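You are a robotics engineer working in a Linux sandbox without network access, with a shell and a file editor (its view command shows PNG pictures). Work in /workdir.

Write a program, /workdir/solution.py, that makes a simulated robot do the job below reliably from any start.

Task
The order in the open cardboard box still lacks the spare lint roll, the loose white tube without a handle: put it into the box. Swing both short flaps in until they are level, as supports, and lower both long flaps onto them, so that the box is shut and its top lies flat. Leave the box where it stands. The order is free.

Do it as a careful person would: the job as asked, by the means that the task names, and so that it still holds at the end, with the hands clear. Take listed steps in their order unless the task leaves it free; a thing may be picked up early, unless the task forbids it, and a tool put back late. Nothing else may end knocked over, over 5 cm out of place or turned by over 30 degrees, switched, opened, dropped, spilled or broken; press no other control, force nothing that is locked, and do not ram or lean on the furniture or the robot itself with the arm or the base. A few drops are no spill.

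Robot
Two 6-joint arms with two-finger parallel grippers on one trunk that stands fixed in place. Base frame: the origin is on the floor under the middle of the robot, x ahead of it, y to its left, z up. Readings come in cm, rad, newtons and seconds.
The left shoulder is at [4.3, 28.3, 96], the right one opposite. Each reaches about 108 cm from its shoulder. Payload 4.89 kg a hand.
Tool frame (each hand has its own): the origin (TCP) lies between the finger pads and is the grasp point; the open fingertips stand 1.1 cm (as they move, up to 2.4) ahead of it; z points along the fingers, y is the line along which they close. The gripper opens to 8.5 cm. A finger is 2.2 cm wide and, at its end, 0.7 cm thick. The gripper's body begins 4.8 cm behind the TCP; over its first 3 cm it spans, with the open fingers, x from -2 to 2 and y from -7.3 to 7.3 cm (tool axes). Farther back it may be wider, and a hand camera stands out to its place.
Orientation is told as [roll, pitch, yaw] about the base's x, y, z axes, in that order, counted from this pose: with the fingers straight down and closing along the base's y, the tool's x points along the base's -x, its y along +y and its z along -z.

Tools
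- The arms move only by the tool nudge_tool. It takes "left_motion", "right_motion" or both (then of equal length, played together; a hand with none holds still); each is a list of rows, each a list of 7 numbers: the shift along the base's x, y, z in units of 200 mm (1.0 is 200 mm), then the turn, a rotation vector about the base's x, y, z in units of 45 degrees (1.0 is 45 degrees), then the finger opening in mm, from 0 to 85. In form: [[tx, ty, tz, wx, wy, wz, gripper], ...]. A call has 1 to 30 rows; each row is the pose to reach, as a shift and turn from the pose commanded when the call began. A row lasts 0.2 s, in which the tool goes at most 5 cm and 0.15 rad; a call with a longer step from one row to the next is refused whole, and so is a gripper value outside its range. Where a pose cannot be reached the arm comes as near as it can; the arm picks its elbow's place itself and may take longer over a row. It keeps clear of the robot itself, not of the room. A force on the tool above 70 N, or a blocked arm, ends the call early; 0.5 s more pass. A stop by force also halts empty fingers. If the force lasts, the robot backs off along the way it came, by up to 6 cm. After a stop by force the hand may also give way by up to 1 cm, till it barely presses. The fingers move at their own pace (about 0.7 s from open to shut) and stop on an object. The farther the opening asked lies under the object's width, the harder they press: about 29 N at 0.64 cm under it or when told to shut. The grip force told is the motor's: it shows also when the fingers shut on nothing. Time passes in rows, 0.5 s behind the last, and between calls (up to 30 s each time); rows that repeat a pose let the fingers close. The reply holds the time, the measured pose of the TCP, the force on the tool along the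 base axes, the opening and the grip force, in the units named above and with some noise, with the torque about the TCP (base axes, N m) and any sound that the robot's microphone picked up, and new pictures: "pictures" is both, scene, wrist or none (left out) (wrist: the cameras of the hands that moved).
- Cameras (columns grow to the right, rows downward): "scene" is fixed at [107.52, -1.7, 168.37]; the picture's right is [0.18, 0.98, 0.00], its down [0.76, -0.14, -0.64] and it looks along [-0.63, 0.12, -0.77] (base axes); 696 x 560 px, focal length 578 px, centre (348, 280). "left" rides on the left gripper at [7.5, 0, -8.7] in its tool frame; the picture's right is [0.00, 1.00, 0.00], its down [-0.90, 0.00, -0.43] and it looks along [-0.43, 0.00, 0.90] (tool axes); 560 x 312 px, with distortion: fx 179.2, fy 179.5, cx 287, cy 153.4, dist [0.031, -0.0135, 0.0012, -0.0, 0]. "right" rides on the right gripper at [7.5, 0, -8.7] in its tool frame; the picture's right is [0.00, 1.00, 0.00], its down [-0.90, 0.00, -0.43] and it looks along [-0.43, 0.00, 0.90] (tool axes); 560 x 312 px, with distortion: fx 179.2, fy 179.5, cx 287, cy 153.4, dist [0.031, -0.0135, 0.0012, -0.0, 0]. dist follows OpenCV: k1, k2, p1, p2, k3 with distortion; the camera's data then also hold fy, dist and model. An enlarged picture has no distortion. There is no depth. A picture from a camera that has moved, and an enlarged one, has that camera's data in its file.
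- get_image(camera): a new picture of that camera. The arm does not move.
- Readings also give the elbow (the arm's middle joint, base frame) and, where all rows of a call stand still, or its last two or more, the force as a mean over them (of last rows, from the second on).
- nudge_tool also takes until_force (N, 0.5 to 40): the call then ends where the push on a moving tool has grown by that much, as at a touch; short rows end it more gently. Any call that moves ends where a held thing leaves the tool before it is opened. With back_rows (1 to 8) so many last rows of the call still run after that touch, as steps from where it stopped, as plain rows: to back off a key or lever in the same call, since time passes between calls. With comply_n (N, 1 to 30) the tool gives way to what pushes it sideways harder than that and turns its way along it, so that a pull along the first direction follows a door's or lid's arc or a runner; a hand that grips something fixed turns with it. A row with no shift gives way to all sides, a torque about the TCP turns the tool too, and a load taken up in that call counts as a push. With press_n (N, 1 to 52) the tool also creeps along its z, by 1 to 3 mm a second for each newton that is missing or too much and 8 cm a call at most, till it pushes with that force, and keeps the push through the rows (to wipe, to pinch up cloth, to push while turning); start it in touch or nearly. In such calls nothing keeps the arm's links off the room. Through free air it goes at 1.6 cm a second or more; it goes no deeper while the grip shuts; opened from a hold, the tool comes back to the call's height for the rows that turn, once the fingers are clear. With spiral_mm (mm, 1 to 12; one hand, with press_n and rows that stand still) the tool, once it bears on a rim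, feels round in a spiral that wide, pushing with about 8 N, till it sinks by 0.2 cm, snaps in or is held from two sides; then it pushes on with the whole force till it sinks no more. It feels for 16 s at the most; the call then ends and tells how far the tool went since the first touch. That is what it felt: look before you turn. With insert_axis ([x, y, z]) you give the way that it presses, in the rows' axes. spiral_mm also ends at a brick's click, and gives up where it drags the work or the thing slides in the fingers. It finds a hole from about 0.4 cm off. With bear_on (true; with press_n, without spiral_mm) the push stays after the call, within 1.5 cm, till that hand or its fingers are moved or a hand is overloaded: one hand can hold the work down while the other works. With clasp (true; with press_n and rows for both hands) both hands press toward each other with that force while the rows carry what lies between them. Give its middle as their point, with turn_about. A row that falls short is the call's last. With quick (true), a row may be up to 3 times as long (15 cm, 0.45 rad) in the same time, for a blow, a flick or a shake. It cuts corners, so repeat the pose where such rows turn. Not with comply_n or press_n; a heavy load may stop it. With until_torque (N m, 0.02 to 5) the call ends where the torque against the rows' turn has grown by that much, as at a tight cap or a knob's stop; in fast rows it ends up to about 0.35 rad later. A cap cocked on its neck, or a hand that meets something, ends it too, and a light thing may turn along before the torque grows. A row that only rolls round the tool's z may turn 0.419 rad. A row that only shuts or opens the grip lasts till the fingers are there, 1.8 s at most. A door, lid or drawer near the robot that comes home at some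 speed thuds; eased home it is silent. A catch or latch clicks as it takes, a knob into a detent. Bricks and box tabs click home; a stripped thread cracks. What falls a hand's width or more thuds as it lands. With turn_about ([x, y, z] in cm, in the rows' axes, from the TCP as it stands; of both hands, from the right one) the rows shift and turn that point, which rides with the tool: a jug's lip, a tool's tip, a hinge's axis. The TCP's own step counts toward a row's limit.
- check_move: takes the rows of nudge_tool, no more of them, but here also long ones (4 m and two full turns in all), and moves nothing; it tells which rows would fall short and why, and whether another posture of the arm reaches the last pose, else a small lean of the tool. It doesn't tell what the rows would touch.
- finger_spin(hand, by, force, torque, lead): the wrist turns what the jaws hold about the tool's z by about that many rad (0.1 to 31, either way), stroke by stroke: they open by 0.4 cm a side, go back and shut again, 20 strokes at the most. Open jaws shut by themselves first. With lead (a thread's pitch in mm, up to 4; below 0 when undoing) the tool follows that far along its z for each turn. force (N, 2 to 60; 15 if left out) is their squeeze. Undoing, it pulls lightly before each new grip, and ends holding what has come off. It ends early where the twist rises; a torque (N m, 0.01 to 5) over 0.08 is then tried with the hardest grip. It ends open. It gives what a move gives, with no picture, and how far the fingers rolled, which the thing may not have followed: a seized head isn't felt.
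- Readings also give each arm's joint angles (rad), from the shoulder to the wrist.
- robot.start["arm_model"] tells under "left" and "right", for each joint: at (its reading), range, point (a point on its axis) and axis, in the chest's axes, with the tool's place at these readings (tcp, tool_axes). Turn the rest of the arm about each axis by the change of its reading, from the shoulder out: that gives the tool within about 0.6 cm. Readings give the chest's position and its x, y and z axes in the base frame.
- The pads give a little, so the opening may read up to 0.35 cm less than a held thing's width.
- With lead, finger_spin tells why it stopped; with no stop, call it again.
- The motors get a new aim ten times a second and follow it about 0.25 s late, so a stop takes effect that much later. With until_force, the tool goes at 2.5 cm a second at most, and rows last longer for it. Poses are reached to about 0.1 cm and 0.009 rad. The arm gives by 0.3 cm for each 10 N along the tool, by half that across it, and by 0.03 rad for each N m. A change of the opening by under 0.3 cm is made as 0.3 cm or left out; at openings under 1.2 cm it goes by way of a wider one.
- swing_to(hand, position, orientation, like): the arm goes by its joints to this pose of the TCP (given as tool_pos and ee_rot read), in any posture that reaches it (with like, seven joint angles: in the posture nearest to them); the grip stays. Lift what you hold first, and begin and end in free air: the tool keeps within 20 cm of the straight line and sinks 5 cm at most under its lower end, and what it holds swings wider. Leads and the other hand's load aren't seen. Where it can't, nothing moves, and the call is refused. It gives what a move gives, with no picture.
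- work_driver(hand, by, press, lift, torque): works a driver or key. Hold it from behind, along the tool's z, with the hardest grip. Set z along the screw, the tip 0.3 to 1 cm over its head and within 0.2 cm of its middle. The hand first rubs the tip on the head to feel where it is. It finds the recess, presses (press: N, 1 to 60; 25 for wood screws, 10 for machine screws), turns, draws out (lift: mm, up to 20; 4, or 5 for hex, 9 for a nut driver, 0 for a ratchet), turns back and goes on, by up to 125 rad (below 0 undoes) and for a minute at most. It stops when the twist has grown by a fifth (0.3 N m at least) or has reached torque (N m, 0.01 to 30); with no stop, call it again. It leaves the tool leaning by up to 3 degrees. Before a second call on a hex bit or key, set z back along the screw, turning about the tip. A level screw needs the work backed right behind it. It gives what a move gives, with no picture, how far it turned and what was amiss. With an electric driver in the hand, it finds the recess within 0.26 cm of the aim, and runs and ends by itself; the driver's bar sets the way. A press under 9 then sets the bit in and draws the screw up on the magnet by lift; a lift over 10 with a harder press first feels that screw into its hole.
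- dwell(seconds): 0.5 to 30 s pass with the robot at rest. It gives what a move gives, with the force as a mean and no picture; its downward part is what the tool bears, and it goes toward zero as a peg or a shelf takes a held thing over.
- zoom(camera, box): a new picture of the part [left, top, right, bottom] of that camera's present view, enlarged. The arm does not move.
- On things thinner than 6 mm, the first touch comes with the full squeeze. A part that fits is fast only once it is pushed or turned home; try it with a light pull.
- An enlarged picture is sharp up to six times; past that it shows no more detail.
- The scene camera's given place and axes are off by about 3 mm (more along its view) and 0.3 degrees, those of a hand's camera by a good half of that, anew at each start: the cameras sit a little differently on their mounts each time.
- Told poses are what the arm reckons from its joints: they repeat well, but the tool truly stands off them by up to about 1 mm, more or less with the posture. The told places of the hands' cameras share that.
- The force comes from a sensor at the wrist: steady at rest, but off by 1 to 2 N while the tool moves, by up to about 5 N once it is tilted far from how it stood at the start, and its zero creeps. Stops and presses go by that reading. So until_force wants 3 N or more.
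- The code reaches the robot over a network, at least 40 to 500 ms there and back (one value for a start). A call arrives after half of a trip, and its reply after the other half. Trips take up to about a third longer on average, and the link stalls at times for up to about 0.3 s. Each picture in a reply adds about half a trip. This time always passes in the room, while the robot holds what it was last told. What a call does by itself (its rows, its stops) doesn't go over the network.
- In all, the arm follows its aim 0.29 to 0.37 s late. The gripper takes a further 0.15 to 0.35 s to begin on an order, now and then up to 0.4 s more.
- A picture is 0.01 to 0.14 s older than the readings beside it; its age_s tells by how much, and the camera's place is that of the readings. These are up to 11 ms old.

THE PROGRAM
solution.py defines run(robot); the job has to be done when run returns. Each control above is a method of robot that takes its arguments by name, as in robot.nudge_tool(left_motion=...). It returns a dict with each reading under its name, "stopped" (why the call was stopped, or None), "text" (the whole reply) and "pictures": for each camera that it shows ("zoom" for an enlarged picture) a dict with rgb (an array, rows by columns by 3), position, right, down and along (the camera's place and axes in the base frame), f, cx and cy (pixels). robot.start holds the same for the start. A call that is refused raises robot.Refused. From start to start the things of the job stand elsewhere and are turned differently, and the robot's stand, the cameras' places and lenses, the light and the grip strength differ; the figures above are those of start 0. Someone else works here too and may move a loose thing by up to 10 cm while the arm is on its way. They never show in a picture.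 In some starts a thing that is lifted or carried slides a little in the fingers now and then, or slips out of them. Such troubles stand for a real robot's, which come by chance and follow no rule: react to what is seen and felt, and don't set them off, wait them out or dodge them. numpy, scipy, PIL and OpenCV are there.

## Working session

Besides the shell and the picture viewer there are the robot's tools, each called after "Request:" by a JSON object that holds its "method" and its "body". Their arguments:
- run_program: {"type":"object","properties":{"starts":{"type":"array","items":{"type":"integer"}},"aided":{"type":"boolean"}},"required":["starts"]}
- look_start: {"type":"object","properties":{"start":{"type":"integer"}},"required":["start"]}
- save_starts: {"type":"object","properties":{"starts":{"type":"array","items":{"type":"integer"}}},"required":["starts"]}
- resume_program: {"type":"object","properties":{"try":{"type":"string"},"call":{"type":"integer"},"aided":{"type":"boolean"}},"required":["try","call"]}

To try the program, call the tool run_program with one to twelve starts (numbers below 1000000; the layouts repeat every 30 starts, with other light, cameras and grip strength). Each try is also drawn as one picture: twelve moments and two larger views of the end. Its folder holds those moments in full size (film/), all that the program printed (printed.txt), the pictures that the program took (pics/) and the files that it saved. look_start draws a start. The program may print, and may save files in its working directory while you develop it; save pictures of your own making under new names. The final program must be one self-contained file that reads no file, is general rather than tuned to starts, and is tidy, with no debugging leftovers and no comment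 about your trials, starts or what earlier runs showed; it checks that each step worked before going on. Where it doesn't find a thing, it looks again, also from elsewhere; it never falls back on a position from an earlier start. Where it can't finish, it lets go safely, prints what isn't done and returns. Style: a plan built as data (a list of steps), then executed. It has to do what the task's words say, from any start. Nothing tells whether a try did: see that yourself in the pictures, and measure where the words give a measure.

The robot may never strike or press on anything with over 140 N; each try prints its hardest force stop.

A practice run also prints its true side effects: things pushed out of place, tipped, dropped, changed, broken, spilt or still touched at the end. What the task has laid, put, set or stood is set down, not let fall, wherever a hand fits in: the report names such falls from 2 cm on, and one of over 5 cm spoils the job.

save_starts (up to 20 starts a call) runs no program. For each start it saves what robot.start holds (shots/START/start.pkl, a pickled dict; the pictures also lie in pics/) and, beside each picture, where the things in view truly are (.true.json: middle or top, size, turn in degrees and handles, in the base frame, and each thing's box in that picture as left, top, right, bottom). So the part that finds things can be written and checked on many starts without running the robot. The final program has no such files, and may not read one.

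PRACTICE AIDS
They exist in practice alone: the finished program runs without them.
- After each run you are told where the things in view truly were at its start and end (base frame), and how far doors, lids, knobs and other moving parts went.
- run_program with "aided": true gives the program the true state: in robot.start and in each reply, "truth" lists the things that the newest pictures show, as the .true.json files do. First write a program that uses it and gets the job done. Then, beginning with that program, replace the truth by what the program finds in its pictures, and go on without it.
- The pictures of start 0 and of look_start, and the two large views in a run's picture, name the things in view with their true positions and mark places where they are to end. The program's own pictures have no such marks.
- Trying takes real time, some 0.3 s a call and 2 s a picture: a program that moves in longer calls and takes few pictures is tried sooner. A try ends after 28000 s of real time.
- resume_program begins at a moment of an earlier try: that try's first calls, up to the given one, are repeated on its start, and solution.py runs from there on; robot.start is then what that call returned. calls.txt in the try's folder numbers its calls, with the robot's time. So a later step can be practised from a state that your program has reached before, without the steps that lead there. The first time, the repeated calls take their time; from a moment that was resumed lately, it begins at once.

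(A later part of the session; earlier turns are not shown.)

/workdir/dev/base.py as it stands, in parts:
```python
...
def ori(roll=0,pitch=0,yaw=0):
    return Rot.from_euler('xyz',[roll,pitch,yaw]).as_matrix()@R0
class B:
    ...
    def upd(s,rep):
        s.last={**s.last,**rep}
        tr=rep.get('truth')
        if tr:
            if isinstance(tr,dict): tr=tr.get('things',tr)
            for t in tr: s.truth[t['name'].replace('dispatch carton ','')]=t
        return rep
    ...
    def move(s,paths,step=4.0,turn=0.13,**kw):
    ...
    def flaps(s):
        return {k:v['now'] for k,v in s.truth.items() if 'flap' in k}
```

View /workdir/pics/m0.png

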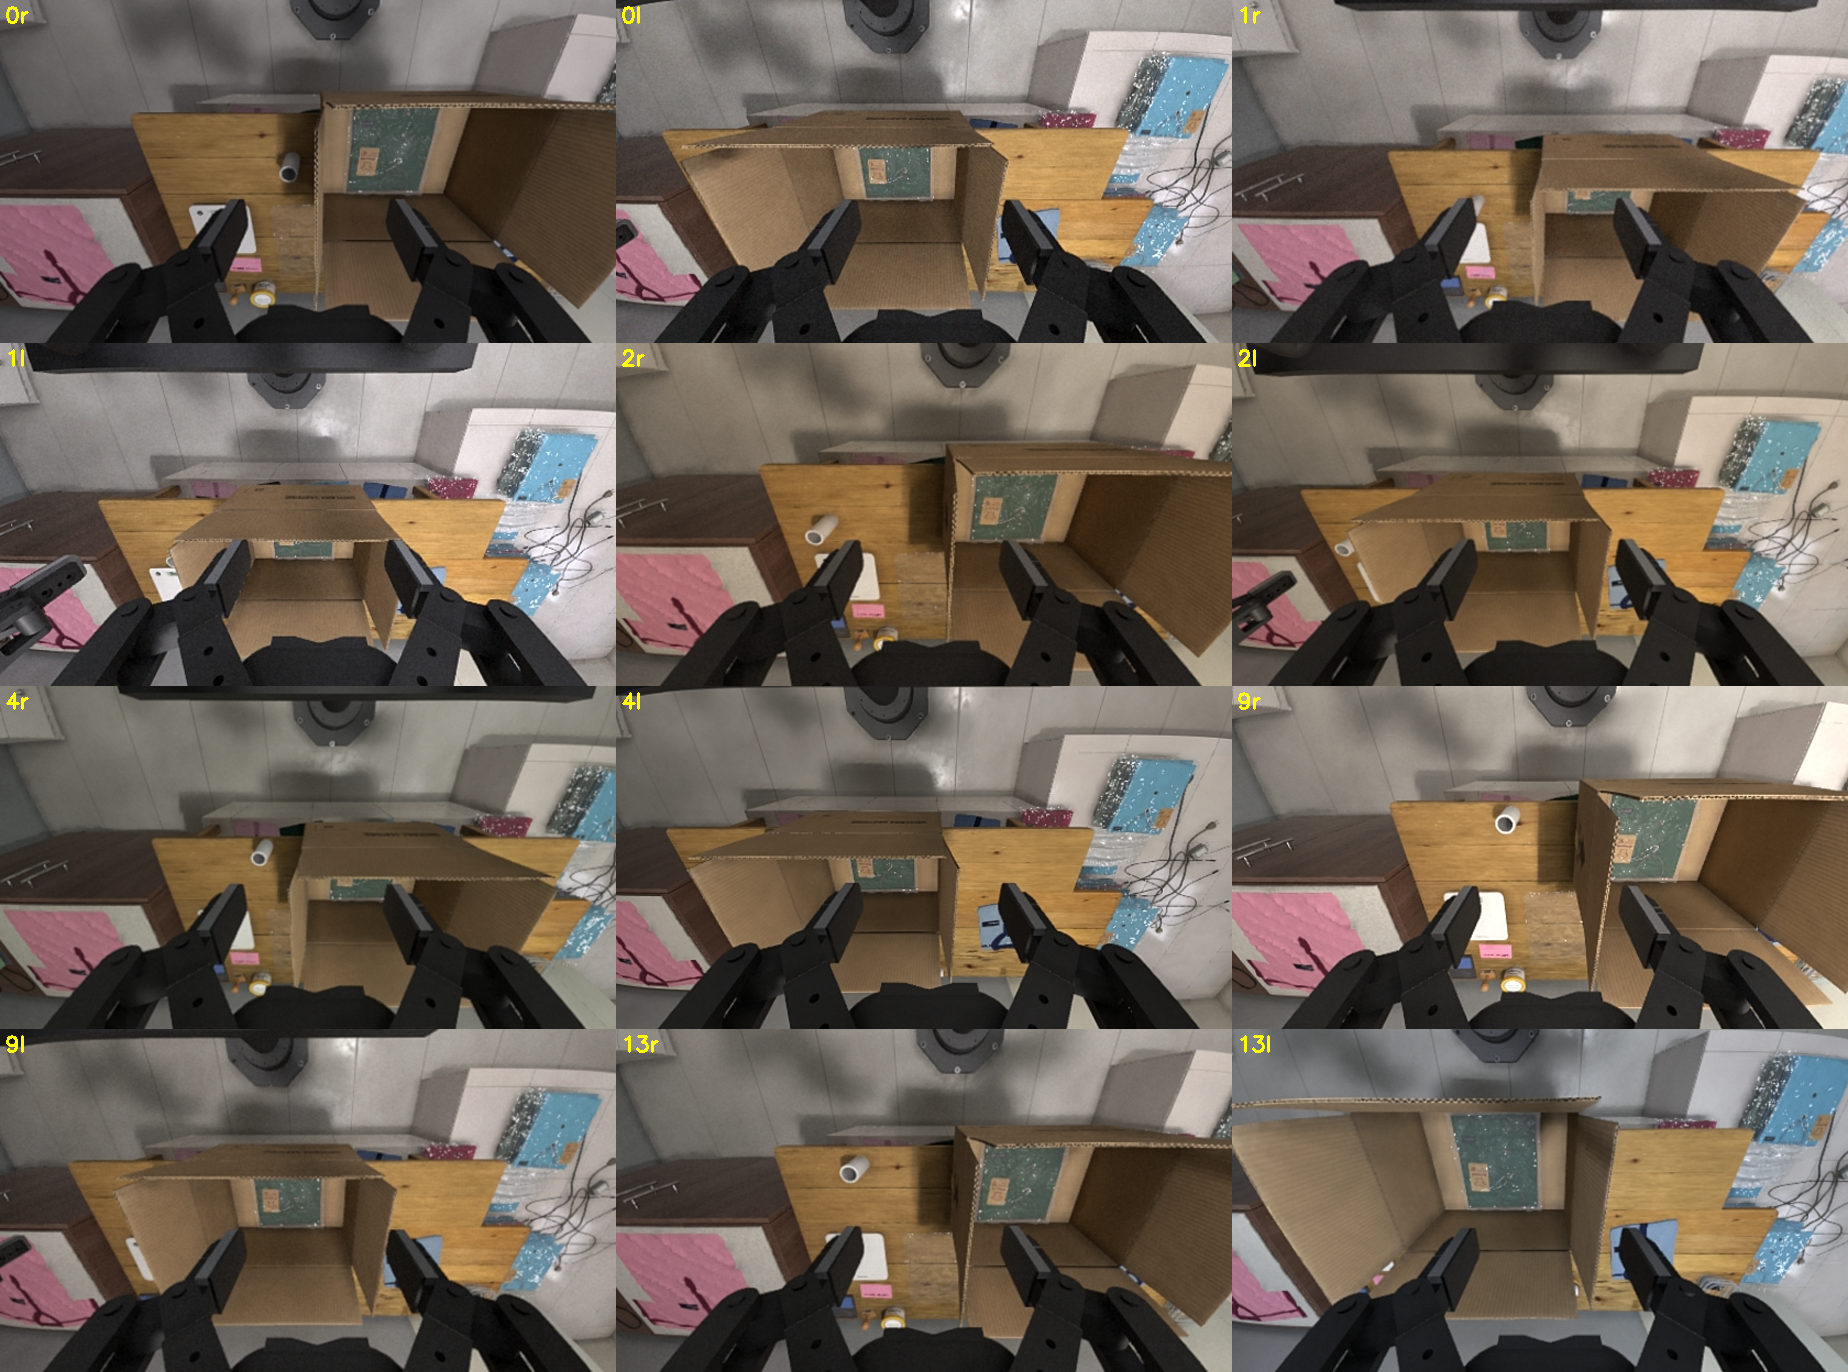

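Request:
{"method": "run_program", "body": {"starts": [10], "aided": true}}

```text
start 10: the program ran to its end; ended at 77 s after 31 calls; force stops 0; side effects: none; picture: runs/002_start10/film.png
truly, at the start (base frame, cm): spare lint roll middle [60.8, -43.2, 79.0], turned -31.0 degrees; carton top [59.0, 7.0, 74.6], turned -90.0 degrees; dispatch carton left flap middle [59.0, 28.1, 102.5], turned to 7.0 degrees (shut -90.0, open 60.0); dispatch carton right flap middle [59.0, -13.9, 102.6], turned to 5.0 degrees (shut -90.0, open 60.0); dispatch carton back flap middle [75.2, 7.0, 103.0], turned to 4.0 degrees (shut -90.0, open 60.0); dispatch carton front flap middle [42.5, 7.0, 103.0], turned to 6.0 degrees (shut -90.0, open 60.0)
truly, at the end (base frame, cm): spare lint roll middle [61.2, 7.1, 81.4], turned -31.0 degrees; carton top [59.0, 7.1, 74.6], turned -90.0 degrees; dispatch carton left flap middle [59.0, 28.2, 102.5], turned to 7.0 degrees (shut -90.0, open 60.0); dispatch carton right flap middle [59.0, -16.9, 101.6], turned to 28.8 degrees (shut -90.0, open 60.0); dispatch carton back flap middle [75.3, 7.1, 103.0], turned to 4.0 degrees (shut -90.0, open 60.0); dispatch carton front flap middle [42.5, 7.1, 103.0], turned to 6.0 degrees (shut -90.0, open 60.0); dispatch carton middle [59.0, 7.1, 84.3], turned -90.0 degrees; bagged green shirt middle [59.0, 7.0, 75.5]
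truly, parts that move: dispatch carton left flap turns from -90 (shut) to 60 (open) degrees: 7 at the start, 7 to 7 on the way, 7 at the end; dispatch carton right flap turns from -90 (shut) to 60 (open) degrees: 5 at the start, 5 to 28.8 on the way, 28.8 at the end; dispatch carton back flap turns from -90 (shut) to 60 (open) degrees: 4 at the start, 4 to 4 on the way, 4 at the end; dispatch carton front flap turns from -90 (shut) to 60 (open) degrees: 6 at the start, 6 to 6 on the way, 6 at the end; kitchen scale tare button slides from 0 (shut) to 2 (open) mm: -0 at the start, -0 to -0 on the way, -0 at the end
_force: 0.0
right_joint angles: [0.548, 0.733, 0.0, 1.358, 2.093, 1.578, 0.539]
right_elbow: [29.89, -26.59, 127.59]
right joints allow a turn about the tool's z of: [2.443, -3.491]
chest position: [0.0, -0.02, 95.98]
chest axes: [[1.0, 0.0, 0.0], [0.0, 1.0, 0.0], [0.0, 0.0, 1.0]] {'name': 'spare lint roll', 'centre': [61.1, 7.0, 81.4], 'size': [4.7, 4.7, 10.0], 'yaw': -31.0, 'tilt': 0, 'foot_top_z': [76.3, 86.4]}
{'name': 'spare lint roll', 'centre': [61.1, 7.0, 81.4], 'size': [4.7, 4.7, 10.0], 'yaw': -31.0, 'tilt': 0, 'foot_top_z': [76.3, 86.4]}
{'name': 'spare lint roll', 'centre': [61.1, 7.0, 81.4], 'size': [4.7, 4.7, 10.0], 'yaw': -31.0, 'tilt': 0, 'foot_top_z': [76.3, 86.4]}
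{'left flap': 7.0, 'right flap': 28.8, 'back flap': 4.0, 'front flap': 6.0}
-10 {'left flap': 7.0, 'right flap': 28.8, 'back flap': 4.0, 'front flap': 6.0} [[59.0, -20.4, 108.0]] [-0.4, 0.0, 0.5] [58.97, -12.11, 108.97] 41.8
-30 {'left flap': 7.0, 'right flap': 28.8, 'back flap': 4.0, 'front flap': 6.0} [[59.0, -20.4, 108.0]] [-0.5, -0.3, 0.0] [59.02, -8.06, 107.64] 44.2
-50 {'left flap': 7.0, 'right flap': 28.8, 'back flap': 4.0, 'front flap': 6.0} [[59.0, -20.4, 108.0]] [-0.2, -0.3, 0.0] [59.0, -4.59, 105.05] 46.6
-30 {'left flap': 7.0, 'right flap': 28.8, 'back flap': 4.0, 'front flap': 6.0} [[59.0, -20.4, 108.0]] [-0.3, -0.4, -0.1] [59.02, -8.12, 107.59] 49.0
-70 {'left flap': 7.0, 'right flap': 28.8, 'back flap': 4.0, 'front flap': 6.0} [[59.0, -20.4, 108.0]] [0.0, 0.1, -0.1] [58.95, -2.24, 101.44] 51.5
-85 {'left flap': 7.0, 'right flap': 28.8, 'back flap': 4.0, 'front flap': 6.0} [[59.0, -20.4, 108.0]] [-0.8, -0.3, 0.1] [59.04, -1.35, 98.42] 53.9
-60 {'left flap': 7.0, 'right flap': 28.8, 'back flap': 4.0, 'front flap': 6.0} [[59.0, -20.4, 108.0]] [-0.3, -0.2, -0.1] [59.01, -3.27, 103.28] 56.3
-90 {'left flap': 7.0, 'right flap': 28.8, 'back flap': 4.0, 'front flap': 6.0} [[59.0, -20.4, 108.0]] [-0.6, 0.1, 0.5] [58.94, -1.29, 97.38] 58.7
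-60 {'left flap': 7.0, 'right flap': 28.8, 'back flap': 4.0, 'front flap': 6.0} [[59.0, -20.4, 108.0]] [-0.3, 0.6, -0.9] [59.02, -3.26, 103.31] 61.1
-95 {'left flap': 7.0, 'right flap': 28.8, 'back flap': 4.0, 'front flap': 6.0} [[59.0, -20.4, 108.0]] [-0.3, -0.1, -0.1] [59.01, -1.18, 96.29] 63.5
-60 {'left flap': 7.0, 'right flap': 28.8, 'back flap': 4.0, 'front flap': 6.0} [[59.0, -20.4, 108.0]] [-0.2, 0.2, 0.2] [59.01, -3.28, 103.31] 66.0
{'left flap': 7.0, 'right flap': 28.8, 'back flap': 4.0, 'front flap': 6.0} [[59.0, -20.4, 108.0]]
```

View /workdir/runs/002_start10/film.png

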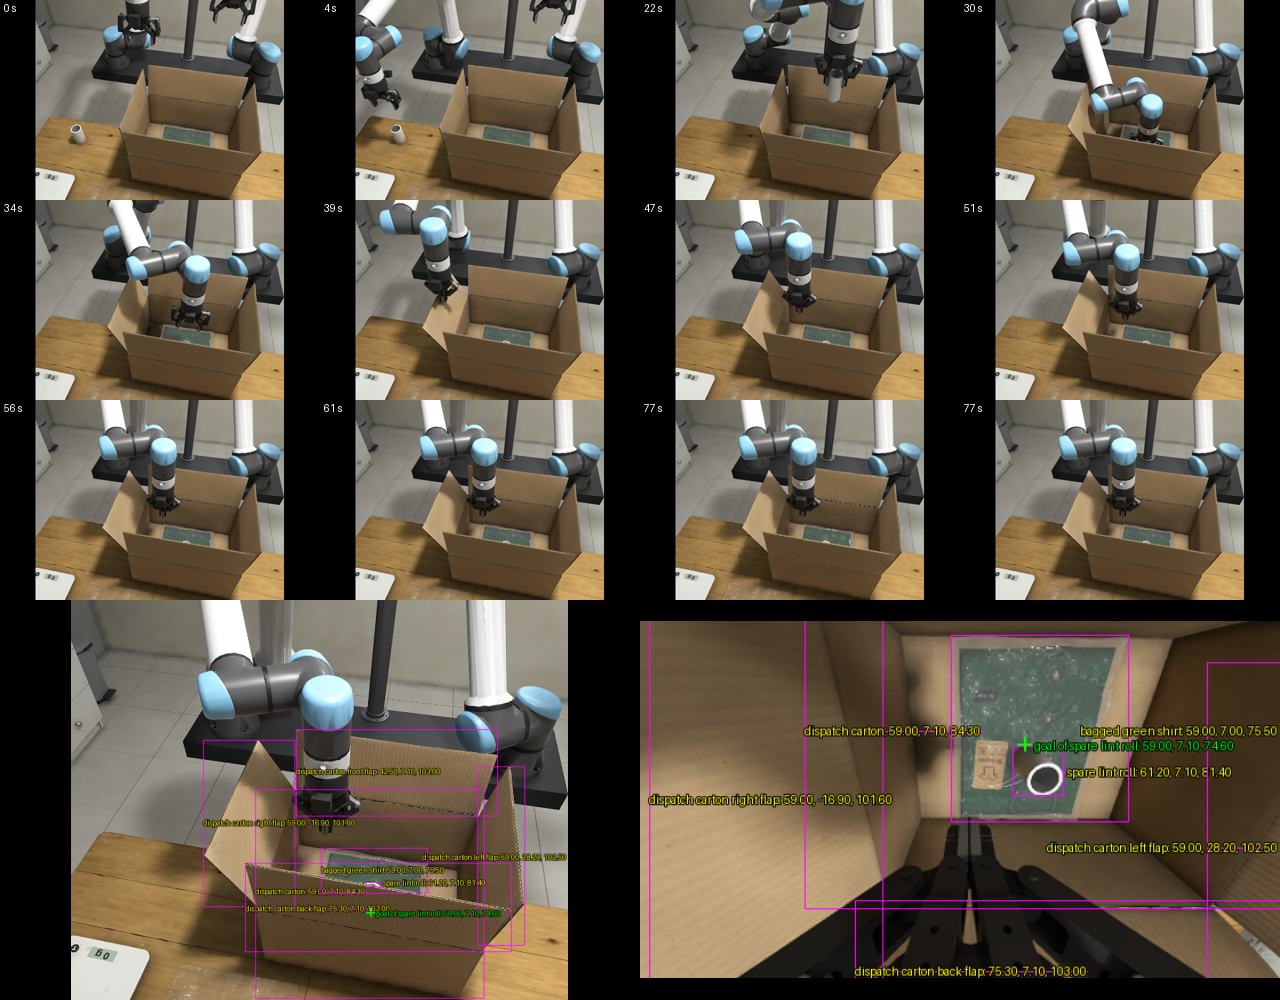

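```bash
cd /workdir; ls runs/002_start10 runs/002_start10/pics | head -70; grep -v -e '^left_' -e '^chest' -e elbow -e 'joint' -e ee_rot runs/002_start10/printed.txt | head -70 | cut -c1-600; cat runs/002_start10/calls.txt | cut -c1-150
```

```text
runs/002_start10:
calls.txt
film
film.png
pics
printed.txt
solution.py

runs/002_start10/pics:
000_left.json
000_left.png
000_right.json
000_right.png
000_scene.json
000_scene.png
001_right.json
001_right.png
001_scene.json
001_scene.png
002_right.json
002_right.png
002_scene.json
002_scene.png
003_zoom.json
003_zoom.png
004_right.json
004_right.png
005_right.json
005_right.png
011_right.json
011_right.png
011_scene.json
011_scene.png
013_right.json
013_right.png
013_scene.json
013_scene.png
014_right.json
014_right.png
014_scene.json
014_scene.png
015_right.json
015_right.png
015_scene.json
015_scene.png
016_right.json
016_right.png
016_scene.json
016_scene.png
017_right.json
017_right.png
017_scene.json
017_scene.png
018_right.json
018_right.png
018_scene.json
018_scene.png
019_right.json
019_right.png
019_scene.json
019_scene.png
020_scene.json
020_scene.png
021_scene.json
021_scene.png
022_scene.json
022_scene.png
023_scene.json
023_scene.png
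024_scene.json
<class 'list'> {'left flap': 7.0, 'right flap': 5.0, 'back flap': 4.0, 'front flap': 6.0}
/workdir/runs/002_start10 ['.link', 'solution.py', 'printed.txt', 'pics']
t: 2.3
right_tool_pos: [55.84, -43.23, 122.0]
right_force: [-0.5, -0.2, -0.6]
right_ft_torque: [0.02, -0.11, 0.0]
right_finger_gap: 8.51
right_finger_force: 0.1
1.97 times; it has an f, cx and cy of its own {'position': array([ 53.29, -43.16, 108.79]), 'right': array([7.e-04, 1.e+00, 1.e-04]), 'down': array([ 9.022e-01, -7.000e-04,  4.313e-01]), 'along': array([ 4.313e-01, -2.000e-04, -9.022e-01]), 'f': 352.4, 'cx': 293.4, 'cy': 104.7, 'age_s': 0.04, 'rgb': (312, 560, 3)}
[ 60.8 -43.2  79. ]
[ 60.8 -43.2  79. ]
52 5.24 0.1 [-0.1, -0.3, -0.1]
48 4.83 0.0 [0.0, -0.5, -0.3]
45 4.56 1.0 [-0.4, -0.2, 0.1]
42 4.45 6.3 [-0.2, 0.0, 0.5]
t: 16.2
right_tool_pos: [60.85, -43.18, 122.98]
right_force: [0.0, 0.3, -0.5]
right_ft_torque: [-0.03, -0.01, -0.01]
right_finger_gap: 4.45
right_finger_force: 6.6
t: 22.4
right_tool_pos: [61.0, 6.99, 123.03]
right_force: [0.0, -0.1, -0.2]
right_ft_torque: [0.02, -0.02, -0.01]
right_finger_gap: 4.45
right_finger_force: 6.5
t: 24.9
right_tool_pos: [61.0, 6.95, 91.94]
right_force: [-0.2, 0.1, -0.3]
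right_ft_torque: [-0.01, -0.06, -0.01]
right_finger_gap: 4.45
right_finger_force: 6.3
STOP stopped in row 23 (right hand): the force on the tool changed by as much as was asked; the commanded pose now lies on the row's line, as far along as the tool got
t: 30.3
right_tool_pos: [61.05, 7.03, 83.87]
right_force: [-0.2, 0.4, -0.5]
right_ft_torque: [-0.04, -0.04, 0.01]
right_finger_gap: 4.45
right_finger_force: 6.4
stopped in row 23 (right hand): the force on the tool changed by as much as was asked; the commanded pose now lies on the row's line, as far along as the tool got {'name': 'spare lint roll', 'centre': [61.1, 7.0, 81.4], 'size': [4.7, 4.7, 10.0], 'yaw': -31.0, 'tilt': 0, 'foot_top_z': [76.4, 86.4]}
t: 32.0
right_tool_pos: [61.0, 7.03, 83.94]
right_force: [-0.4, -0.2, -0.2]
right_ft_torque: [0.04, -0.06, 0.0]
right_finger_gap: 7.07
right_finger_force: 0.0
{'name': 'spare lint roll', 'centre': [61.1, 7.0, 81.4], 'size': [4.7, 4.7, 10.0], 'yaw': -31.0, 'tilt': 0, 'foot_top_z': [76.3, 86.4]}
{'name': 'spare lint roll', 'centre': [61.1, 7.0, 81.4], 'size': [4.7, 4.7, 10.0], 'yaw': -31.0, 'tilt': 0, 'foot_top_z': [76.3, 86.4]}
{'left flap': 7.0, 'right flap': 28.8, 'back flap': 4.0, 'front flap': 6.0}
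-10 {'left flap': 7.0, 'right flap': 28.8, 'back flap': 4.0, 'front flap': 6.0} [[59.0, -20.4, 108.0]] [-0.4, 0.0, 0.5] [58.97, -12.11, 108.97] 41.8
-30 {'left flap': 7.0, 'right flap': 28.8, 'back flap': 4.0, 'front flap': 6.0} [[59.0, -20.4, 108.0]] [-0.5, -0.3, 0.0] [59.02, -8.06, 107.64] 44.2
-50 {'left flap': 7.0, 'right flap': 28.8, 'back flap': 4.0, 'front flap': 6.0} [[59.0, -20.4, 108.0]] [-0.2, -0.3, 0.0] [59.0, -4.59, 105.05] 46.6
-30 {'left flap': 7.0, 'right flap': 28.8, 'back flap': 4.0, 'front flap': 6.0} [[59.0, -20.4, 108.0]] [-0.3, -0.4, -0.1] [59.02, -8.12, 107.59] 49.0
-70 {'left flap': 7.0, 'right flap': 28.8, 'back flap': 4.0, 'front flap': 6.0} [[59.0, -20.4, 108.0]] [0.0, 0.1, -0.1] [58.95, -2.24, 101.44] 51.5
-85 {'left flap': 7.0, 'right flap': 28.8, 'back flap': 4.0, 'front flap': 6.0} [[59.0, -20.4, 108.0]] [-0.8, -0.3, 0.1] [59.04, -1.35, 98.42] 53.9
-60 {'left flap': 7.0, 'right flap': 28.8, 'back flap': 4.0, 'front flap': 6.0} [[59.0, -20.4, 108.0]] [-0.3, -0.2, -0.1] [59.01, -3.27, 103.28] 56.3
-90 {'left flap': 7.0, 'right flap': 28.8, 'back flap': 4.0, 'front flap': 6.0} [[59.0, -20.4, 108.0]] [-0.6, 0.1, 0.5] [58.94, -1.29, 97.38] 58.7
-60 {'left flap': 7.0, 'right flap': 28.8, 'back flap': 4.0, 'front flap': 6.0} [[59.0, -20.4, 108.0]] [-0.3, 0.6, -0.9] [59.02, -3.26, 103.31] 61.1
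-95 {'left flap': 7.0, 'right flap': 28.8, 'back flap': 4.0, 'front flap': 6.0} [[59.0, -20.4, 108.0]] [-0.3, -0.1, -0.1] [59.01, -1.18, 96.29] 63.5
-60 {'left flap': 7.0, 'right flap': 28.8, 'back flap': 4.0, 'front flap': 6.0} [[59.0, -20.4, 108.0]] [-0.2, 0.2, 0.2] [59.01, -3.28, 103.31] 66.0
{'left flap': 7.0, 'right flap': 28.8, 'back flap': 4.0, 'front flap': 6.0} [[59.0, -20.4, 108.0]]
1 2.3 s nudge_tool
2 4.4 s nudge_tool
3 4.7 s zoom
4 6.2 s nudge_tool
5 7.6 s nudge_tool
6 9.2 s nudge_tool
7 10.4 s nudge_tool
8 11.9 s nudge_tool
9 13.3 s nudge_tool
10 16.2 s nudge_tool
11 18.8 s nudge_tool
12 22.4 s nudge_tool
13 24.9 s nudge_tool
14 30.3 s nudge_tool
15 32.0 s nudge_tool
16 34.0 s nudge_tool
17 36.1 s nudge_tool
18 39.2 s nudge_tool
19 41.8 s nudge_tool
20 44.2 s nudge_tool
21 46.6 s nudge_tool
22 49.0 s nudge_tool
23 51.5 s nudge_tool
24 53.9 s nudge_tool
25 56.3 s nudge_tool
26 58.7 s nudge_tool
27 61.1 s nudge_tool
28 63.5 s nudge_tool
29 66.0 s nudge_tool
30 76.7 s dwell
31 76.9 s get_image
```

```bash
cd /workdir; cat dev/base.py > solution.py; cat >> solution.py <<'E'
def run(robot):
    b=B(robot)
    piv={k:np.array(b.truth[k+' flap']['pivot']) for k in('left','right','front','back')}
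    c=(piv['left']+piv['right'])/2
    D=ori(); up=np.array([0,0,1.])
    def test(h,name,seq,R):
        p=piv[name]; out=p-c; out[2]=0; out/=np.linalg.norm(out)
        def tip(a,r=12):
            a=np.radians(a); return p+out*(r*np.sin(a)+1.0*np.cos(a))+up*(r*np.cos(a)+2.4-0.25*np.sin(a))
        rep=b.move({h:[(tip(25)+[0,0,12],R,0),(tip(25),R,0)]},pictures='scene');print(name,b.flaps())
        a0=25
        for a1 in seq:
            rep=b.move({h:[(tip(a),R,0) for a in np.linspace(a0,a1,8)[1:]]+[(None,None,None)]*3},pictures='scene',until_force=15)
            print(a1,list(b.flaps().values()),rep[h+'_force'],rep[h+'_tool_pos'],rep['t'],b.truth[name+' flap']['pivot']);a0=a1
        q=tip(a0);q[2]=122
        b.move({h:[(q,R,0)]})
        robot.dwell(seconds=10); b.upd(robot.get_image(camera='scene')); print(b.flaps())
    b.move({'left':[([45,45,125],D,None)]})
    test('right','right',(-10,-30,-50,-20,-70,-85,-60,-90,-60,-95,-60,-100,-60),D)
    b.move({'right':[([45,-35,125],D,None)]})
    test('left','left',(-30,-70,-90,-60,-105,-60,-115,-60),D)
E
```

```text
(no output)
```

Request:
{"method": "run_program", "body": {"starts": [10], "aided": true}}

```text
start 10: the program ran to its end; ended at 114 s after 31 calls; force stops 0; side effects: none; picture: runs/003_start10/film.png
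truly, at the start (base frame, cm): spare lint roll middle [60.8, -43.2, 79.0], turned -31.0 degrees; carton top [59.0, 7.0, 74.6], turned -90.0 degrees; dispatch carton left flap middle [59.0, 28.1, 102.5], turned to 7.0 degrees (shut -90.0, open 60.0); dispatch carton right flap middle [59.0, -13.9, 102.6], turned to 5.0 degrees (shut -90.0, open 60.0); dispatch carton back flap middle [75.2, 7.0, 103.0], turned to 4.0 degrees (shut -90.0, open 60.0); dispatch carton front flap middle [42.5, 7.0, 103.0], turned to 6.0 degrees (shut -90.0, open 60.0)
truly, at the end (base frame, cm): spare lint roll middle [60.8, -43.2, 79.0], turned -31.0 degrees; dispatch carton left flap middle [59.0, 19.3, 94.8], turned to -90.0 degrees (shut -90.0, open 60.0); dispatch carton right flap middle [59.0, -5.4, 94.8], turned to -90.0 degrees (shut -90.0, open 60.0); dispatch carton back flap middle [75.3, 7.0, 103.0], turned to 4.1 degrees (shut -90.0, open 60.0); dispatch carton front flap middle [42.5, 7.0, 103.0], turned to 6.1 degrees (shut -90.0, open 60.0); dispatch carton middle [59.0, 7.0, 84.4], turned -90.0 degrees
truly, parts that move: dispatch carton left flap turns from -90 (shut) to 60 (open) degrees: 7 at the start, -90 to 7 on the way, -90 at the end; dispatch carton right flap turns from -90 (shut) to 60 (open) degrees: 5 at the start, -90 to 5 on the way, -90 at the end; dispatch carton back flap turns from -90 (shut) to 60 (open) degrees: 4 at the start, 4 to 4.1 on the way, 4.1 at the end; dispatch carton front flap turns from -90 (shut) to 60 (open) degrees: 6 at the start, 6 to 6.1 on the way, 6.1 at the end
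 stopped in row 8 (right hand): the force on the tool changed by as much as was asked; the commanded pose now lies on the row's line, as far along as the tool got
-95 [7.0, -90.0, 4.0, 6.0] [0.3, 0.1, 1.7] [58.95, -1.21, 97.28] 43.1 [59.0, -13.2, 94.8]
-60 [7.0, -90.0, 4.0, 6.0] [-0.5, -0.3, -0.2] [58.98, -3.31, 103.26] 47.2 [59.0, -13.2, 94.8]
STOP stopped in row 7 (right hand): the force on the tool changed by as much as was asked; the commanded pose now lies on the row's line, as far along as the tool got
-100 [7.0, -90.0, 4.0, 6.0] [0.3, 0.6, 1.0] [59.06, -1.18, 97.28] 51.2 [59.0, -13.2, 94.8]
STOP stopped in row 2 (right hand): the force on the tool changed by as much as was asked; the commanded pose now lies on the row's line, as far along as the tool got
-60 [7.0, -90.0, 4.0, 6.0] [0.1, 0.0, 1.1] [59.04, -1.18, 97.28] 52.6 [59.0, -13.2, 94.8]
{'left flap': 7.0, 'right flap': -90.0, 'back flap': 4.0, 'front flap': 6.0}
left {'left flap': 7.0, 'right flap': -90.0, 'back flap': 4.0, 'front flap': 6.0}
-30 [-29.7, -90.0, 4.0, 6.0] [0.0, 0.4, 0.3] [59.0, 22.15, 107.63] 76.9 [59.0, 27.2, 94.8]
-70 [-70.0, -90.0, 4.0, 6.1] [0.0, 0.0, 0.4] [59.04, 16.28, 101.47] 81.8 [59.0, 27.2, 94.8]
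-90 [-90.0, -90.0, 4.0, 6.1] [0.0, 0.3, 0.6] [58.98, 15.19, 97.32] 85.0 [59.0, 27.2, 94.8]
-60 [-90.0, -90.0, 4.0, 6.1] [-0.4, 0.1, -0.6] [58.99, 17.32, 103.33] 89.0 [59.0, 27.2, 94.8]
STOP stopped in row 6 (left hand): the force on the tool changed by as much as was asked; the commanded pose now lies on the row's line, as far along as the tool got
-105 [-90.0, -90.0, 4.0, 6.1] [0.1, -0.4, 2.4] [58.98, 15.19, 97.3] 92.9 [59.0, 27.2, 94.8]
STOP stopped in row 1 (left hand): the force on the tool changed by as much as was asked; the commanded pose now lies on the row's line, as far along as the tool got
-60 [-90.0, -90.0, 4.0, 6.1] [0.0, 0.4, 1.3] [58.97, 15.19, 97.3] 94.3 [59.0, 27.2, 94.8]
STOP stopped in row 6 (left hand): the force on the tool changed by as much as was asked; the commanded pose now lies on the row's line, as far along as the tool got
-115 [-90.0, -90.0, 4.0, 6.1] [0.0, 0.0, 2.0] [59.04, 15.19, 97.31] 99.5 [59.0, 27.2, 94.8]
STOP stopped in row 1 (left hand): the force on the tool changed by as much as was asked; the commanded pose now lies on the row's line, as far along as the tool got
-60 [-90.0, -90.0, 4.0, 6.1] [-0.3, -0.1, 2.1] [59.02, 15.19, 97.31] 100.8 [59.0, 27.2, 94.8]
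{'left flap': -90.0, 'right flap': -90.0, 'back flap': 4.1, 'front flap': 6.1}
```

```bash
cd /workdir; cat $(ls -d runs/* | tail -1)/printed.txt | head -20
```

```text
right {'left flap': 7.0, 'right flap': 5.0, 'back flap': 4.0, 'front flap': 6.0}
-10 [7.0, -10.8, 4.0, 6.0] [-0.5, 0.1, 0.1] [58.99, -12.14, 108.94] 8.8 [59.0, -13.2, 94.8]
-30 [7.0, -29.9, 4.0, 6.0] [-0.5, -0.2, 0.1] [59.04, -8.07, 107.62] 11.9 [59.0, -13.2, 94.8]
-50 [7.0, -49.6, 4.0, 6.0] [-0.8, 0.1, -0.1] [59.02, -4.68, 105.0] 15.1 [59.0, -13.2, 94.8]
-20 [7.0, -49.6, 4.0, 6.0] [0.0, 0.1, -0.1] [58.96, -9.96, 108.45] 19.2 [59.0, -13.2, 94.8]
-70 [7.0, -70.0, 4.0, 6.0] [-0.8, 0.1, 0.0] [58.97, -2.27, 101.43] 24.9 [59.0, -13.2, 94.8]
-85 [7.0, -84.8, 4.0, 6.0] [-0.3, 0.6, 0.3] [59.01, -1.39, 98.44] 27.7 [59.0, -13.2, 94.8]
-60 [7.0, -84.8, 4.0, 6.0] [-0.4, 0.1, -0.3] [59.08, -3.31, 103.22] 31.2 [59.0, -13.2, 94.8]
-90 [7.0, -89.4, 4.0, 6.0] [-0.5, -0.1, 0.3] [58.96, -1.17, 97.42] 35.1 [59.0, -13.2, 94.8]
-60 [7.0, -89.4, 4.0, 6.0] [-0.6, 0.3, -0.3] [59.01, -3.31, 103.32] 39.1 [59.0, -13.2, 94.8]
STOP stopped in row 8 (right hand): the force on the tool changed by as much as was asked; the commanded pose now lies on the row's line, as far along as the tool got
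-95 [7.0, -90.0, 4.0, 6.0] [0.3, 0.1, 1.7] [58.95, -1.21, 97.28] 43.1 [59.0, -13.2, 94.8]
-60 [7.0, -90.0, 4.0, 6.0] [-0.5, -0.3, -0.2] [58.98, -3.31, 103.26] 47.2 [59.0, -13.2, 94.8]
STOP stopped in row 7 (right hand): the force on the tool changed by as much as was asked; the commanded pose now lies on the row's line, as far along as the tool got
-100 [7.0, -90.0, 4.0, 6.0] [0.3, 0.6, 1.0] [59.06, -1.18, 97.28] 51.2 [59.0, -13.2, 94.8]
STOP stopped in row 2 (right hand): the force on the tool changed by as much as was asked; the commanded pose now lies on the row's line, as far along as the tool got
-60 [7.0, -90.0, 4.0, 6.0] [0.1, 0.0, 1.1] [59.04, -1.18, 97.28] 52.6 [59.0, -13.2, 94.8]
{'left flap': 7.0, 'right flap': -90.0, 'back flap': 4.0, 'front flap': 6.0}
left {'left flap': 7.0, 'right flap': -90.0, 'back flap': 4.0, 'front flap': 6.0}
-30 [-29.7, -90.0, 4.0, 6.0] [0.0, 0.4, 0.3] [59.0, 22.15, 107.63] 76.9 [59.0, 27.2, 94.8]
```

```bash
cd /workdir; cat > dev/clear.py <<'E'
import pickle,numpy as np,time
from scipy.spatial.transform import Rotation as Rot
d=pickle.load(open('shots/0/start.pkl','rb'))
R0=np.diag([-1.,1.,-1.]);UP=np.array([0,0,1.])
def rot(v): 
    import cv2; return cv2.Rodrigues(np.asarray(v,float))[0]
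class Arm:
    def __init__(s,d,h):
        m=d['arm_model'][h]; o=np.array(d['chest position'])
        s.at=np.array(m['at']);s.pt=np.array(m['point'])+o;s.ax=np.array(m['axis']);s.tcp=np.array(m['tcp'])+o;s.R=np.array(m['tool_axes']).T;s.rng=np.array(m['range'])
    def fk(s,q):
        R=np.eye(3);t=np.zeros(3);P=[];A=[]
        for p,a,dq in zip(s.pt,s.ax,q-s.at):
            P.append(R@p+t);A.append(R@a);R=R@rot(a*dq);t=P[-1]-R@p
        return np.array(P),np.array(A),R@s.tcp+t,R@s.R
    def ik(s,p,R):
        q=s.at.copy()
        for _ in range(40):
            P,A,t,Rt=s.fk(q);e=np.r_[p-t,30*Rot.from_matrix(R@Rt.T).as_rotvec()]
            if np.linalg.norm(e)<.05: return q
            J=np.r_[np.cross(A,t-P).T,30*A.T];dq=J.T@np.linalg.solve(J@J.T+np.eye(6),e)
            q=np.clip(q+dq*min(1,.5/abs(dq).max()),*s.rng.T)
def panels(c,ang):
    out=[]
    for n,half,wid,hz,a in (([0,1,0],20.2,15.7,94.7,ang[0]),([0,-1,0],20.2,15.7,94.7,ang[1]),([1,0,0],15.7,20.2,95.2,ang[2]),([-1,0,0],15.7,20.2,95.2,ang[3])):
        n=np.array(n,float);t=np.cross(UP,n);h=np.r_[c,hz]+n*half;a=np.radians(a)
        out.append((h,t,-UP,wid,21));out.append((h,t,n*np.sin(a)+UP*np.cos(a),wid,15.6))
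    return out
def clear(arm,p,R,pan):
    q=arm.ik(p,R)
    if q is None or q[3]<.35: return -99
    P=arm.fk(q)[0]
    S=[(x,4.0) for x in np.linspace(P[3],P[4],20)]+[(x,4.2) for x in np.linspace(P[4]+(P[4]-P[5])*.16,P[5],6)]+[(x,4.2) for x in np.linspace(P[5],p-R[:,2]*24.2,5)]
    S+=[(p+R@np.array(x[:3]),x[3]) for x in [(0,4.6,0,1.3),(0,-4.6,0,1.3),(0,5.3,-6,2.4),(0,-5.3,-6,2.4),(7.5,0,-9.5,3.2)]+[(0,0,-z,4.3) for z in range(10,28,3)]]
    X=np.array([s[0] for s in S]);r=np.array([s[1] for s in S]);best=99
    for h,t,u,w,l in pan:
        v=X-h;near=np.clip(v@t,-w,w)[:,None]*t+np.clip(v@u,0,l)[:,None]*u
        best=min(best,(np.linalg.norm(v-near,axis=1)-r).min())
    return best
if __name__=='__main__':
  arm=Arm(d,'right')
  for c in [(59,7),(59,17),(64,7),(64,12),(64,17),(69,17)]:
    for z in (84.5,79.2):
        for ang in ([7,5,4,6],[7,-90,4,6]):
            pan=panels(np.array(c,float),ang);res=[]
            for dx in range(-6,10,3):
                for dy in range(-6 if ang[1]>0 else 0,12,3):
                    for yaw in (-90,-45,0,45,90):
                        R=rot(UP*np.radians(yaw))@R0
                        res.append((round(min(clear(arm,np.array([c[0]+dx,c[1]+dy,zz]),R,pan) for zz in (z,86,89)),1),dx,dy,yaw))
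            print(c,z,ang[1],[tuple(map(float,r)) for r in sorted(res)[::-1][:3]])
E
time python3 dev/clear.py
python3 -c "
import cv2,numpy as np
a=cv2.imread('shots/13/pics/000_scene.png')[0:220,140:340];b=cv2.imread('shots/9/pics/000_scene.png')[110:330,160:360];c=cv2.imread('shots/4/pics/000_scene.png')[0:220,120:320]
cv2.imwrite('pics/m0.png',cv2.resize((255*(np.hstack([a,b,c])/255)**.5).astype('uint8'),None,fx=2.5,fy=2.5,interpolation=cv2.INTER_CUBIC))"
```

```text
(59, 7) 84.5 5 [(2.6, 3.0, 9.0, 90.0), (2.6, 3.0, 9.0, 45.0), (2.6, 3.0, 9.0, 0.0)]
(59, 7) 84.5 -90 [(3.6, 6.0, 6.0, -45.0), (3.4, 3.0, 6.0, -45.0), (3.4, 3.0, 6.0, -90.0)]
(59, 7) 79.2 5 [(0.0, 3.0, 9.0, 90.0), (0.0, 3.0, 9.0, 45.0), (0.0, 3.0, 9.0, 0.0)]
(59, 7) 79.2 -90 [(2.0, 6.0, 3.0, -90.0), (1.9, 9.0, 6.0, 0.0), (1.9, 3.0, 3.0, -90.0)]
(59, 17) 84.5 5 [(-0.0, -3.0, 9.0, 90.0), (-0.0, -3.0, 9.0, 45.0), (-0.0, -3.0, 9.0, 0.0)]
(59, 17) 84.5 -90 [(3.3, 6.0, 6.0, -45.0), (3.3, 3.0, 3.0, -90.0), (3.3, 0.0, 3.0, -90.0)]
(59, 17) 79.2 5 [(-2.6, -6.0, 6.0, 90.0), (-2.6, -6.0, 6.0, 45.0), (-2.6, -6.0, 6.0, 0.0)]
(59, 17) 79.2 -90 [(3.3, 3.0, 3.0, -90.0), (2.9, 6.0, 6.0, 0.0), (2.9, 6.0, 6.0, -45.0)]
(64, 7) 84.5 5 [(1.3, 0.0, 6.0, 90.0), (1.3, 0.0, 6.0, 45.0), (1.3, 0.0, 6.0, 0.0)]
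(64, 7) 84.5 -90 [(2.2, 3.0, 3.0, -90.0), (2.0, 6.0, 3.0, -90.0), (1.7, 0.0, 3.0, -90.0)]
(64, 7) 79.2 5 [(-1.6, 0.0, 6.0, 90.0), (-1.6, 0.0, 6.0, 45.0), (-1.6, 0.0, 6.0, 0.0)]
(64, 7) 79.2 -90 [(0.7, 6.0, 3.0, -45.0), (0.7, 6.0, 3.0, -90.0), (0.6, 9.0, 3.0, -45.0)]
(64, 12) 84.5 5 [(0.2, -3.0, 6.0, 90.0), (0.2, -3.0, 6.0, 45.0), (0.2, -3.0, 6.0, 0.0)]
(64, 12) 84.5 -90 [(2.2, 3.0, 3.0, -90.0), (2.0, 6.0, 3.0, -90.0), (1.6, 0.0, 3.0, -90.0)]
(64, 12) 79.2 5 [(-2.7, -3.0, 6.0, 90.0), (-2.7, -3.0, 6.0, 45.0), (-2.7, -3.0, 6.0, 0.0)]
(64, 12) 79.2 -90 [(1.8, 6.0, 3.0, -90.0), (1.5, 6.0, 3.0, -45.0), (0.8, 3.0, 3.0, -45.0)]
(64, 17) 84.5 5 [(-0.9, -6.0, 6.0, 90.0), (-0.9, -6.0, 6.0, 45.0), (-0.9, -6.0, 6.0, -45.0)]
(64, 17) 84.5 -90 [(2.5, 3.0, 3.0, -90.0), (2.0, 6.0, 3.0, -90.0), (1.7, 0.0, 3.0, -90.0)]
(64, 17) 79.2 5 [(-3.0, -6.0, 6.0, 90.0), (-3.0, -6.0, 6.0, 45.0), (-3.0, -6.0, 6.0, 0.0)]
(64, 17) 79.2 -90 [(2.1, 3.0, 3.0, -90.0), (2.0, 6.0, 3.0, -90.0), (1.5, 6.0, 3.0, -45.0)]
(69, 17) 84.5 5 [(-1.9, -6.0, 3.0, 90.0), (-1.9, -6.0, 3.0, 45.0), (-1.9, -6.0, 3.0, 0.0)]
(69, 17) 84.5 -90 [(0.3, 3.0, 0.0, -90.0), (0.3, 0.0, 0.0, -90.0), (0.3, -3.0, 0.0, -90.0)]
(69, 17) 79.2 5 [(-2.9, -3.0, 6.0, 90.0), (-2.9, -3.0, 6.0, 45.0), (-2.9, -3.0, 6.0, 0.0)]
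(69, 17) 79.2 -90 [(0.3, 3.0, 0.0, -90.0), (0.3, 0.0, 0.0, -90.0), (0.3, -3.0, 0.0, -90.0)]
real	0m20.840s
user	0m20.850s
sys	0m0.089s
```

View /workdir/pics/m0.png

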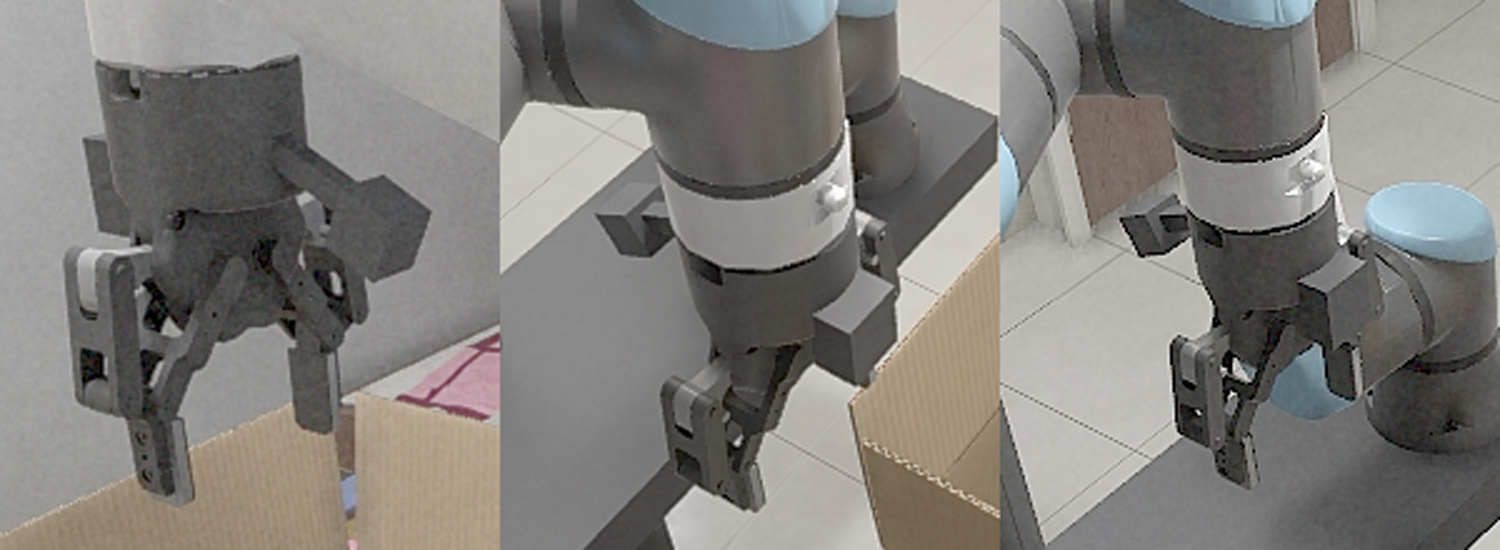

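```bash
cd /workdir; sed -i 's/(7.5,0,-9.5,3.2)\]/(8,0,-9.8,3.1),(-4.6,0,-10.3,3.3)]/' dev/clear.py; cat > dev/clear2.py <<'E'
from clear import *
from scipy.optimize import differential_evolution
arm=Arm(d,'right')
for c in [(59,7),(64,7),(64,17)]:
  for z in (85,79.2):
    for ang in ([7,-90,4,6],[7,5,4,45],[7,-90,4,45],[7,45,4,45]):
      pan=panels(np.array(c,float),ang);o=[]
      for lean in (0,20):
        def f(v):
            R=rot(UP*np.radians(v[2]))@R0@rot([0,np.radians(v[3]),0])
            return -min(clear(arm,np.array([c[0]+v[0],c[1]+v[1],zz]),R,pan) for zz in (z,86,89))
        r=differential_evolution(f,[(-10,10),(-8,14),(-150,150),(-lean-.01,lean+.01)],maxiter=20,popsize=8,polish=False,seed=0)
        o.append((round(float(-r.fun),1),r.x.round(0).tolist()))
      print(c,z,ang,o,flush=True)
E
cd /workdir; time PYTHONPATH=dev python3 dev/clear2.py
```

```text
Traceback (most recent call last):
  File "/workdir/dev/clear2.py", line 12, in <module>
    r=differential_evolution(f,[(-10,10),(-8,14),(-150,150),(-lean-.01,lean+.01)],maxiter=20,popsize=8,polish=False,seed=0)
  File "/workdir/dev/clear2.py", line 10, in f
    R=rot(UP*np.radians(v[2]))@R0@rot([0,np.radians(v[3]),0])
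      ~~~^^^^^^^^^^^^^^^^^^^^^
  File "/workdir/dev/clear.py", line 6, in rot
    import cv2; return cv2.Rodrigues(np.asarray(v,float))[0]
    ^^^^^^^^^^
ModuleNotFoundError: No module named 'cv2'

real	0m0.493s
user	0m0.582s
sys	0m0.043s
```

```bash
cd /workdir; time python3 dev/clear2.py
```

```text
(59, 7) 85 [7, -90, 4, 6] [(3.9, [5.0, 6.0, -42.0, 0.0]), (4.9, [1.0, 8.0, -38.0, 19.0])]
(59, 7) 85 [7, 5, 4, 45] [(4.2, [-5.0, 10.0, 138.0, 0.0]), (5.1, [-3.0, 5.0, 119.0, 19.0])]
(59, 7) 85 [7, -90, 4, 45] [(5.3, [1.0, 8.0, 31.0, 0.0]), (5.7, [-1.0, 7.0, 36.0, 17.0])]
(59, 7) 85 [7, 45, 4, 45] [(8.7, [0.0, 1.0, -119.0, -0.0]), (8.6, [-1.0, -0.0, -118.0, -11.0])]
(59, 7) 79.2 [7, -90, 4, 6] [(2.4, [7.0, 4.0, -44.0, -0.0]), (3.5, [1.0, 7.0, -36.0, 18.0])]
(59, 7) 79.2 [7, 5, 4, 45] [(2.8, [-6.0, 11.0, 138.0, 0.0]), (3.6, [-4.0, 6.0, 104.0, 18.0])]
(59, 7) 79.2 [7, -90, 4, 45] [(4.5, [0.0, 9.0, 37.0, 0.0]), (5.7, [1.0, 7.0, 36.0, 14.0])]
(59, 7) 79.2 [7, 45, 4, 45] [(7.8, [1.0, 6.0, 44.0, -0.0]), (8.9, [-1.0, 2.0, 57.0, 15.0])]
(64, 7) 85 [7, -90, 4, 6] [(2.2, [3.0, 4.0, -138.0, 0.0]), (3.2, [1.0, 6.0, -37.0, 17.0])]
(64, 7) 85 [7, 5, 4, 45] [(3.9, [-5.0, 10.0, 137.0, 0.0]), (4.9, [-3.0, 6.0, 131.0, 17.0])]
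(64, 7) 85 [7, -90, 4, 45] [(5.3, [3.0, 8.0, -30.0, -0.0]), (5.6, [-1.0, 7.0, 36.0, 17.0])]
(64, 7) 85 [7, 45, 4, 45] [(8.6, [-0.0, 1.0, -120.0, -0.0]), (8.5, [-0.0, 1.0, -123.0, -2.0])]
(64, 7) 79.2 [7, -90, 4, 6] [(1.2, [8.0, 3.0, -43.0, 0.0]), (2.2, [6.0, 7.0, -57.0, 18.0])]
(64, 7) 79.2 [7, 5, 4, 45] [(2.8, [-6.0, 11.0, 137.0, -0.0]), (3.6, [-4.0, 6.0, 106.0, 17.0])]
(64, 7) 79.2 [7, -90, 4, 45] [(4.5, [1.0, 9.0, 149.0, -0.0]), (5.1, [-1.0, 8.0, -25.0, 13.0])]
(64, 7) 79.2 [7, 45, 4, 45] [(7.7, [1.0, 6.0, 45.0, 0.0]), (8.5, [-1.0, -0.0, 55.0, 16.0])]
(64, 17) 85 [7, -90, 4, 6] [(2.4, [5.0, 4.0, -43.0, -0.0]), (3.8, [3.0, 9.0, -59.0, 20.0])]
(64, 17) 85 [7, 5, 4, 45] [(1.6, [-8.0, 12.0, 135.0, 0.0]), (2.8, [-5.0, 8.0, 130.0, 19.0])]
(64, 17) 85 [7, -90, 4, 45] [(5.2, [0.0, 8.0, 26.0, -0.0]), (5.5, [-2.0, 9.0, -31.0, 16.0])]
(64, 17) 85 [7, 45, 4, 45] [(7.2, [-2.0, 5.0, 132.0, -0.0]), (7.8, [-0.0, 1.0, 127.0, 16.0])]
(64, 17) 79.2 [7, -90, 4, 6] [(2.4, [5.0, 4.0, -46.0, 0.0]), (3.8, [1.0, 8.0, -42.0, 20.0])]
(64, 17) 79.2 [7, 5, 4, 45] [(1.2, [-8.0, 13.0, 137.0, -0.0]), (1.6, [-6.0, 8.0, 121.0, 11.0])]
(64, 17) 79.2 [7, -90, 4, 45] [(4.5, [-0.0, 7.0, 30.0, 0.0]), (4.8, [-2.0, 8.0, 150.0, -11.0])]
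(64, 17) 79.2 [7, 45, 4, 45] [(5.3, [-3.0, 7.0, 60.0, -0.0]), (5.6, [-2.0, 1.0, -79.0, -14.0])]
real	2m36.740s
user	2m36.662s
sys	0m0.068s
```

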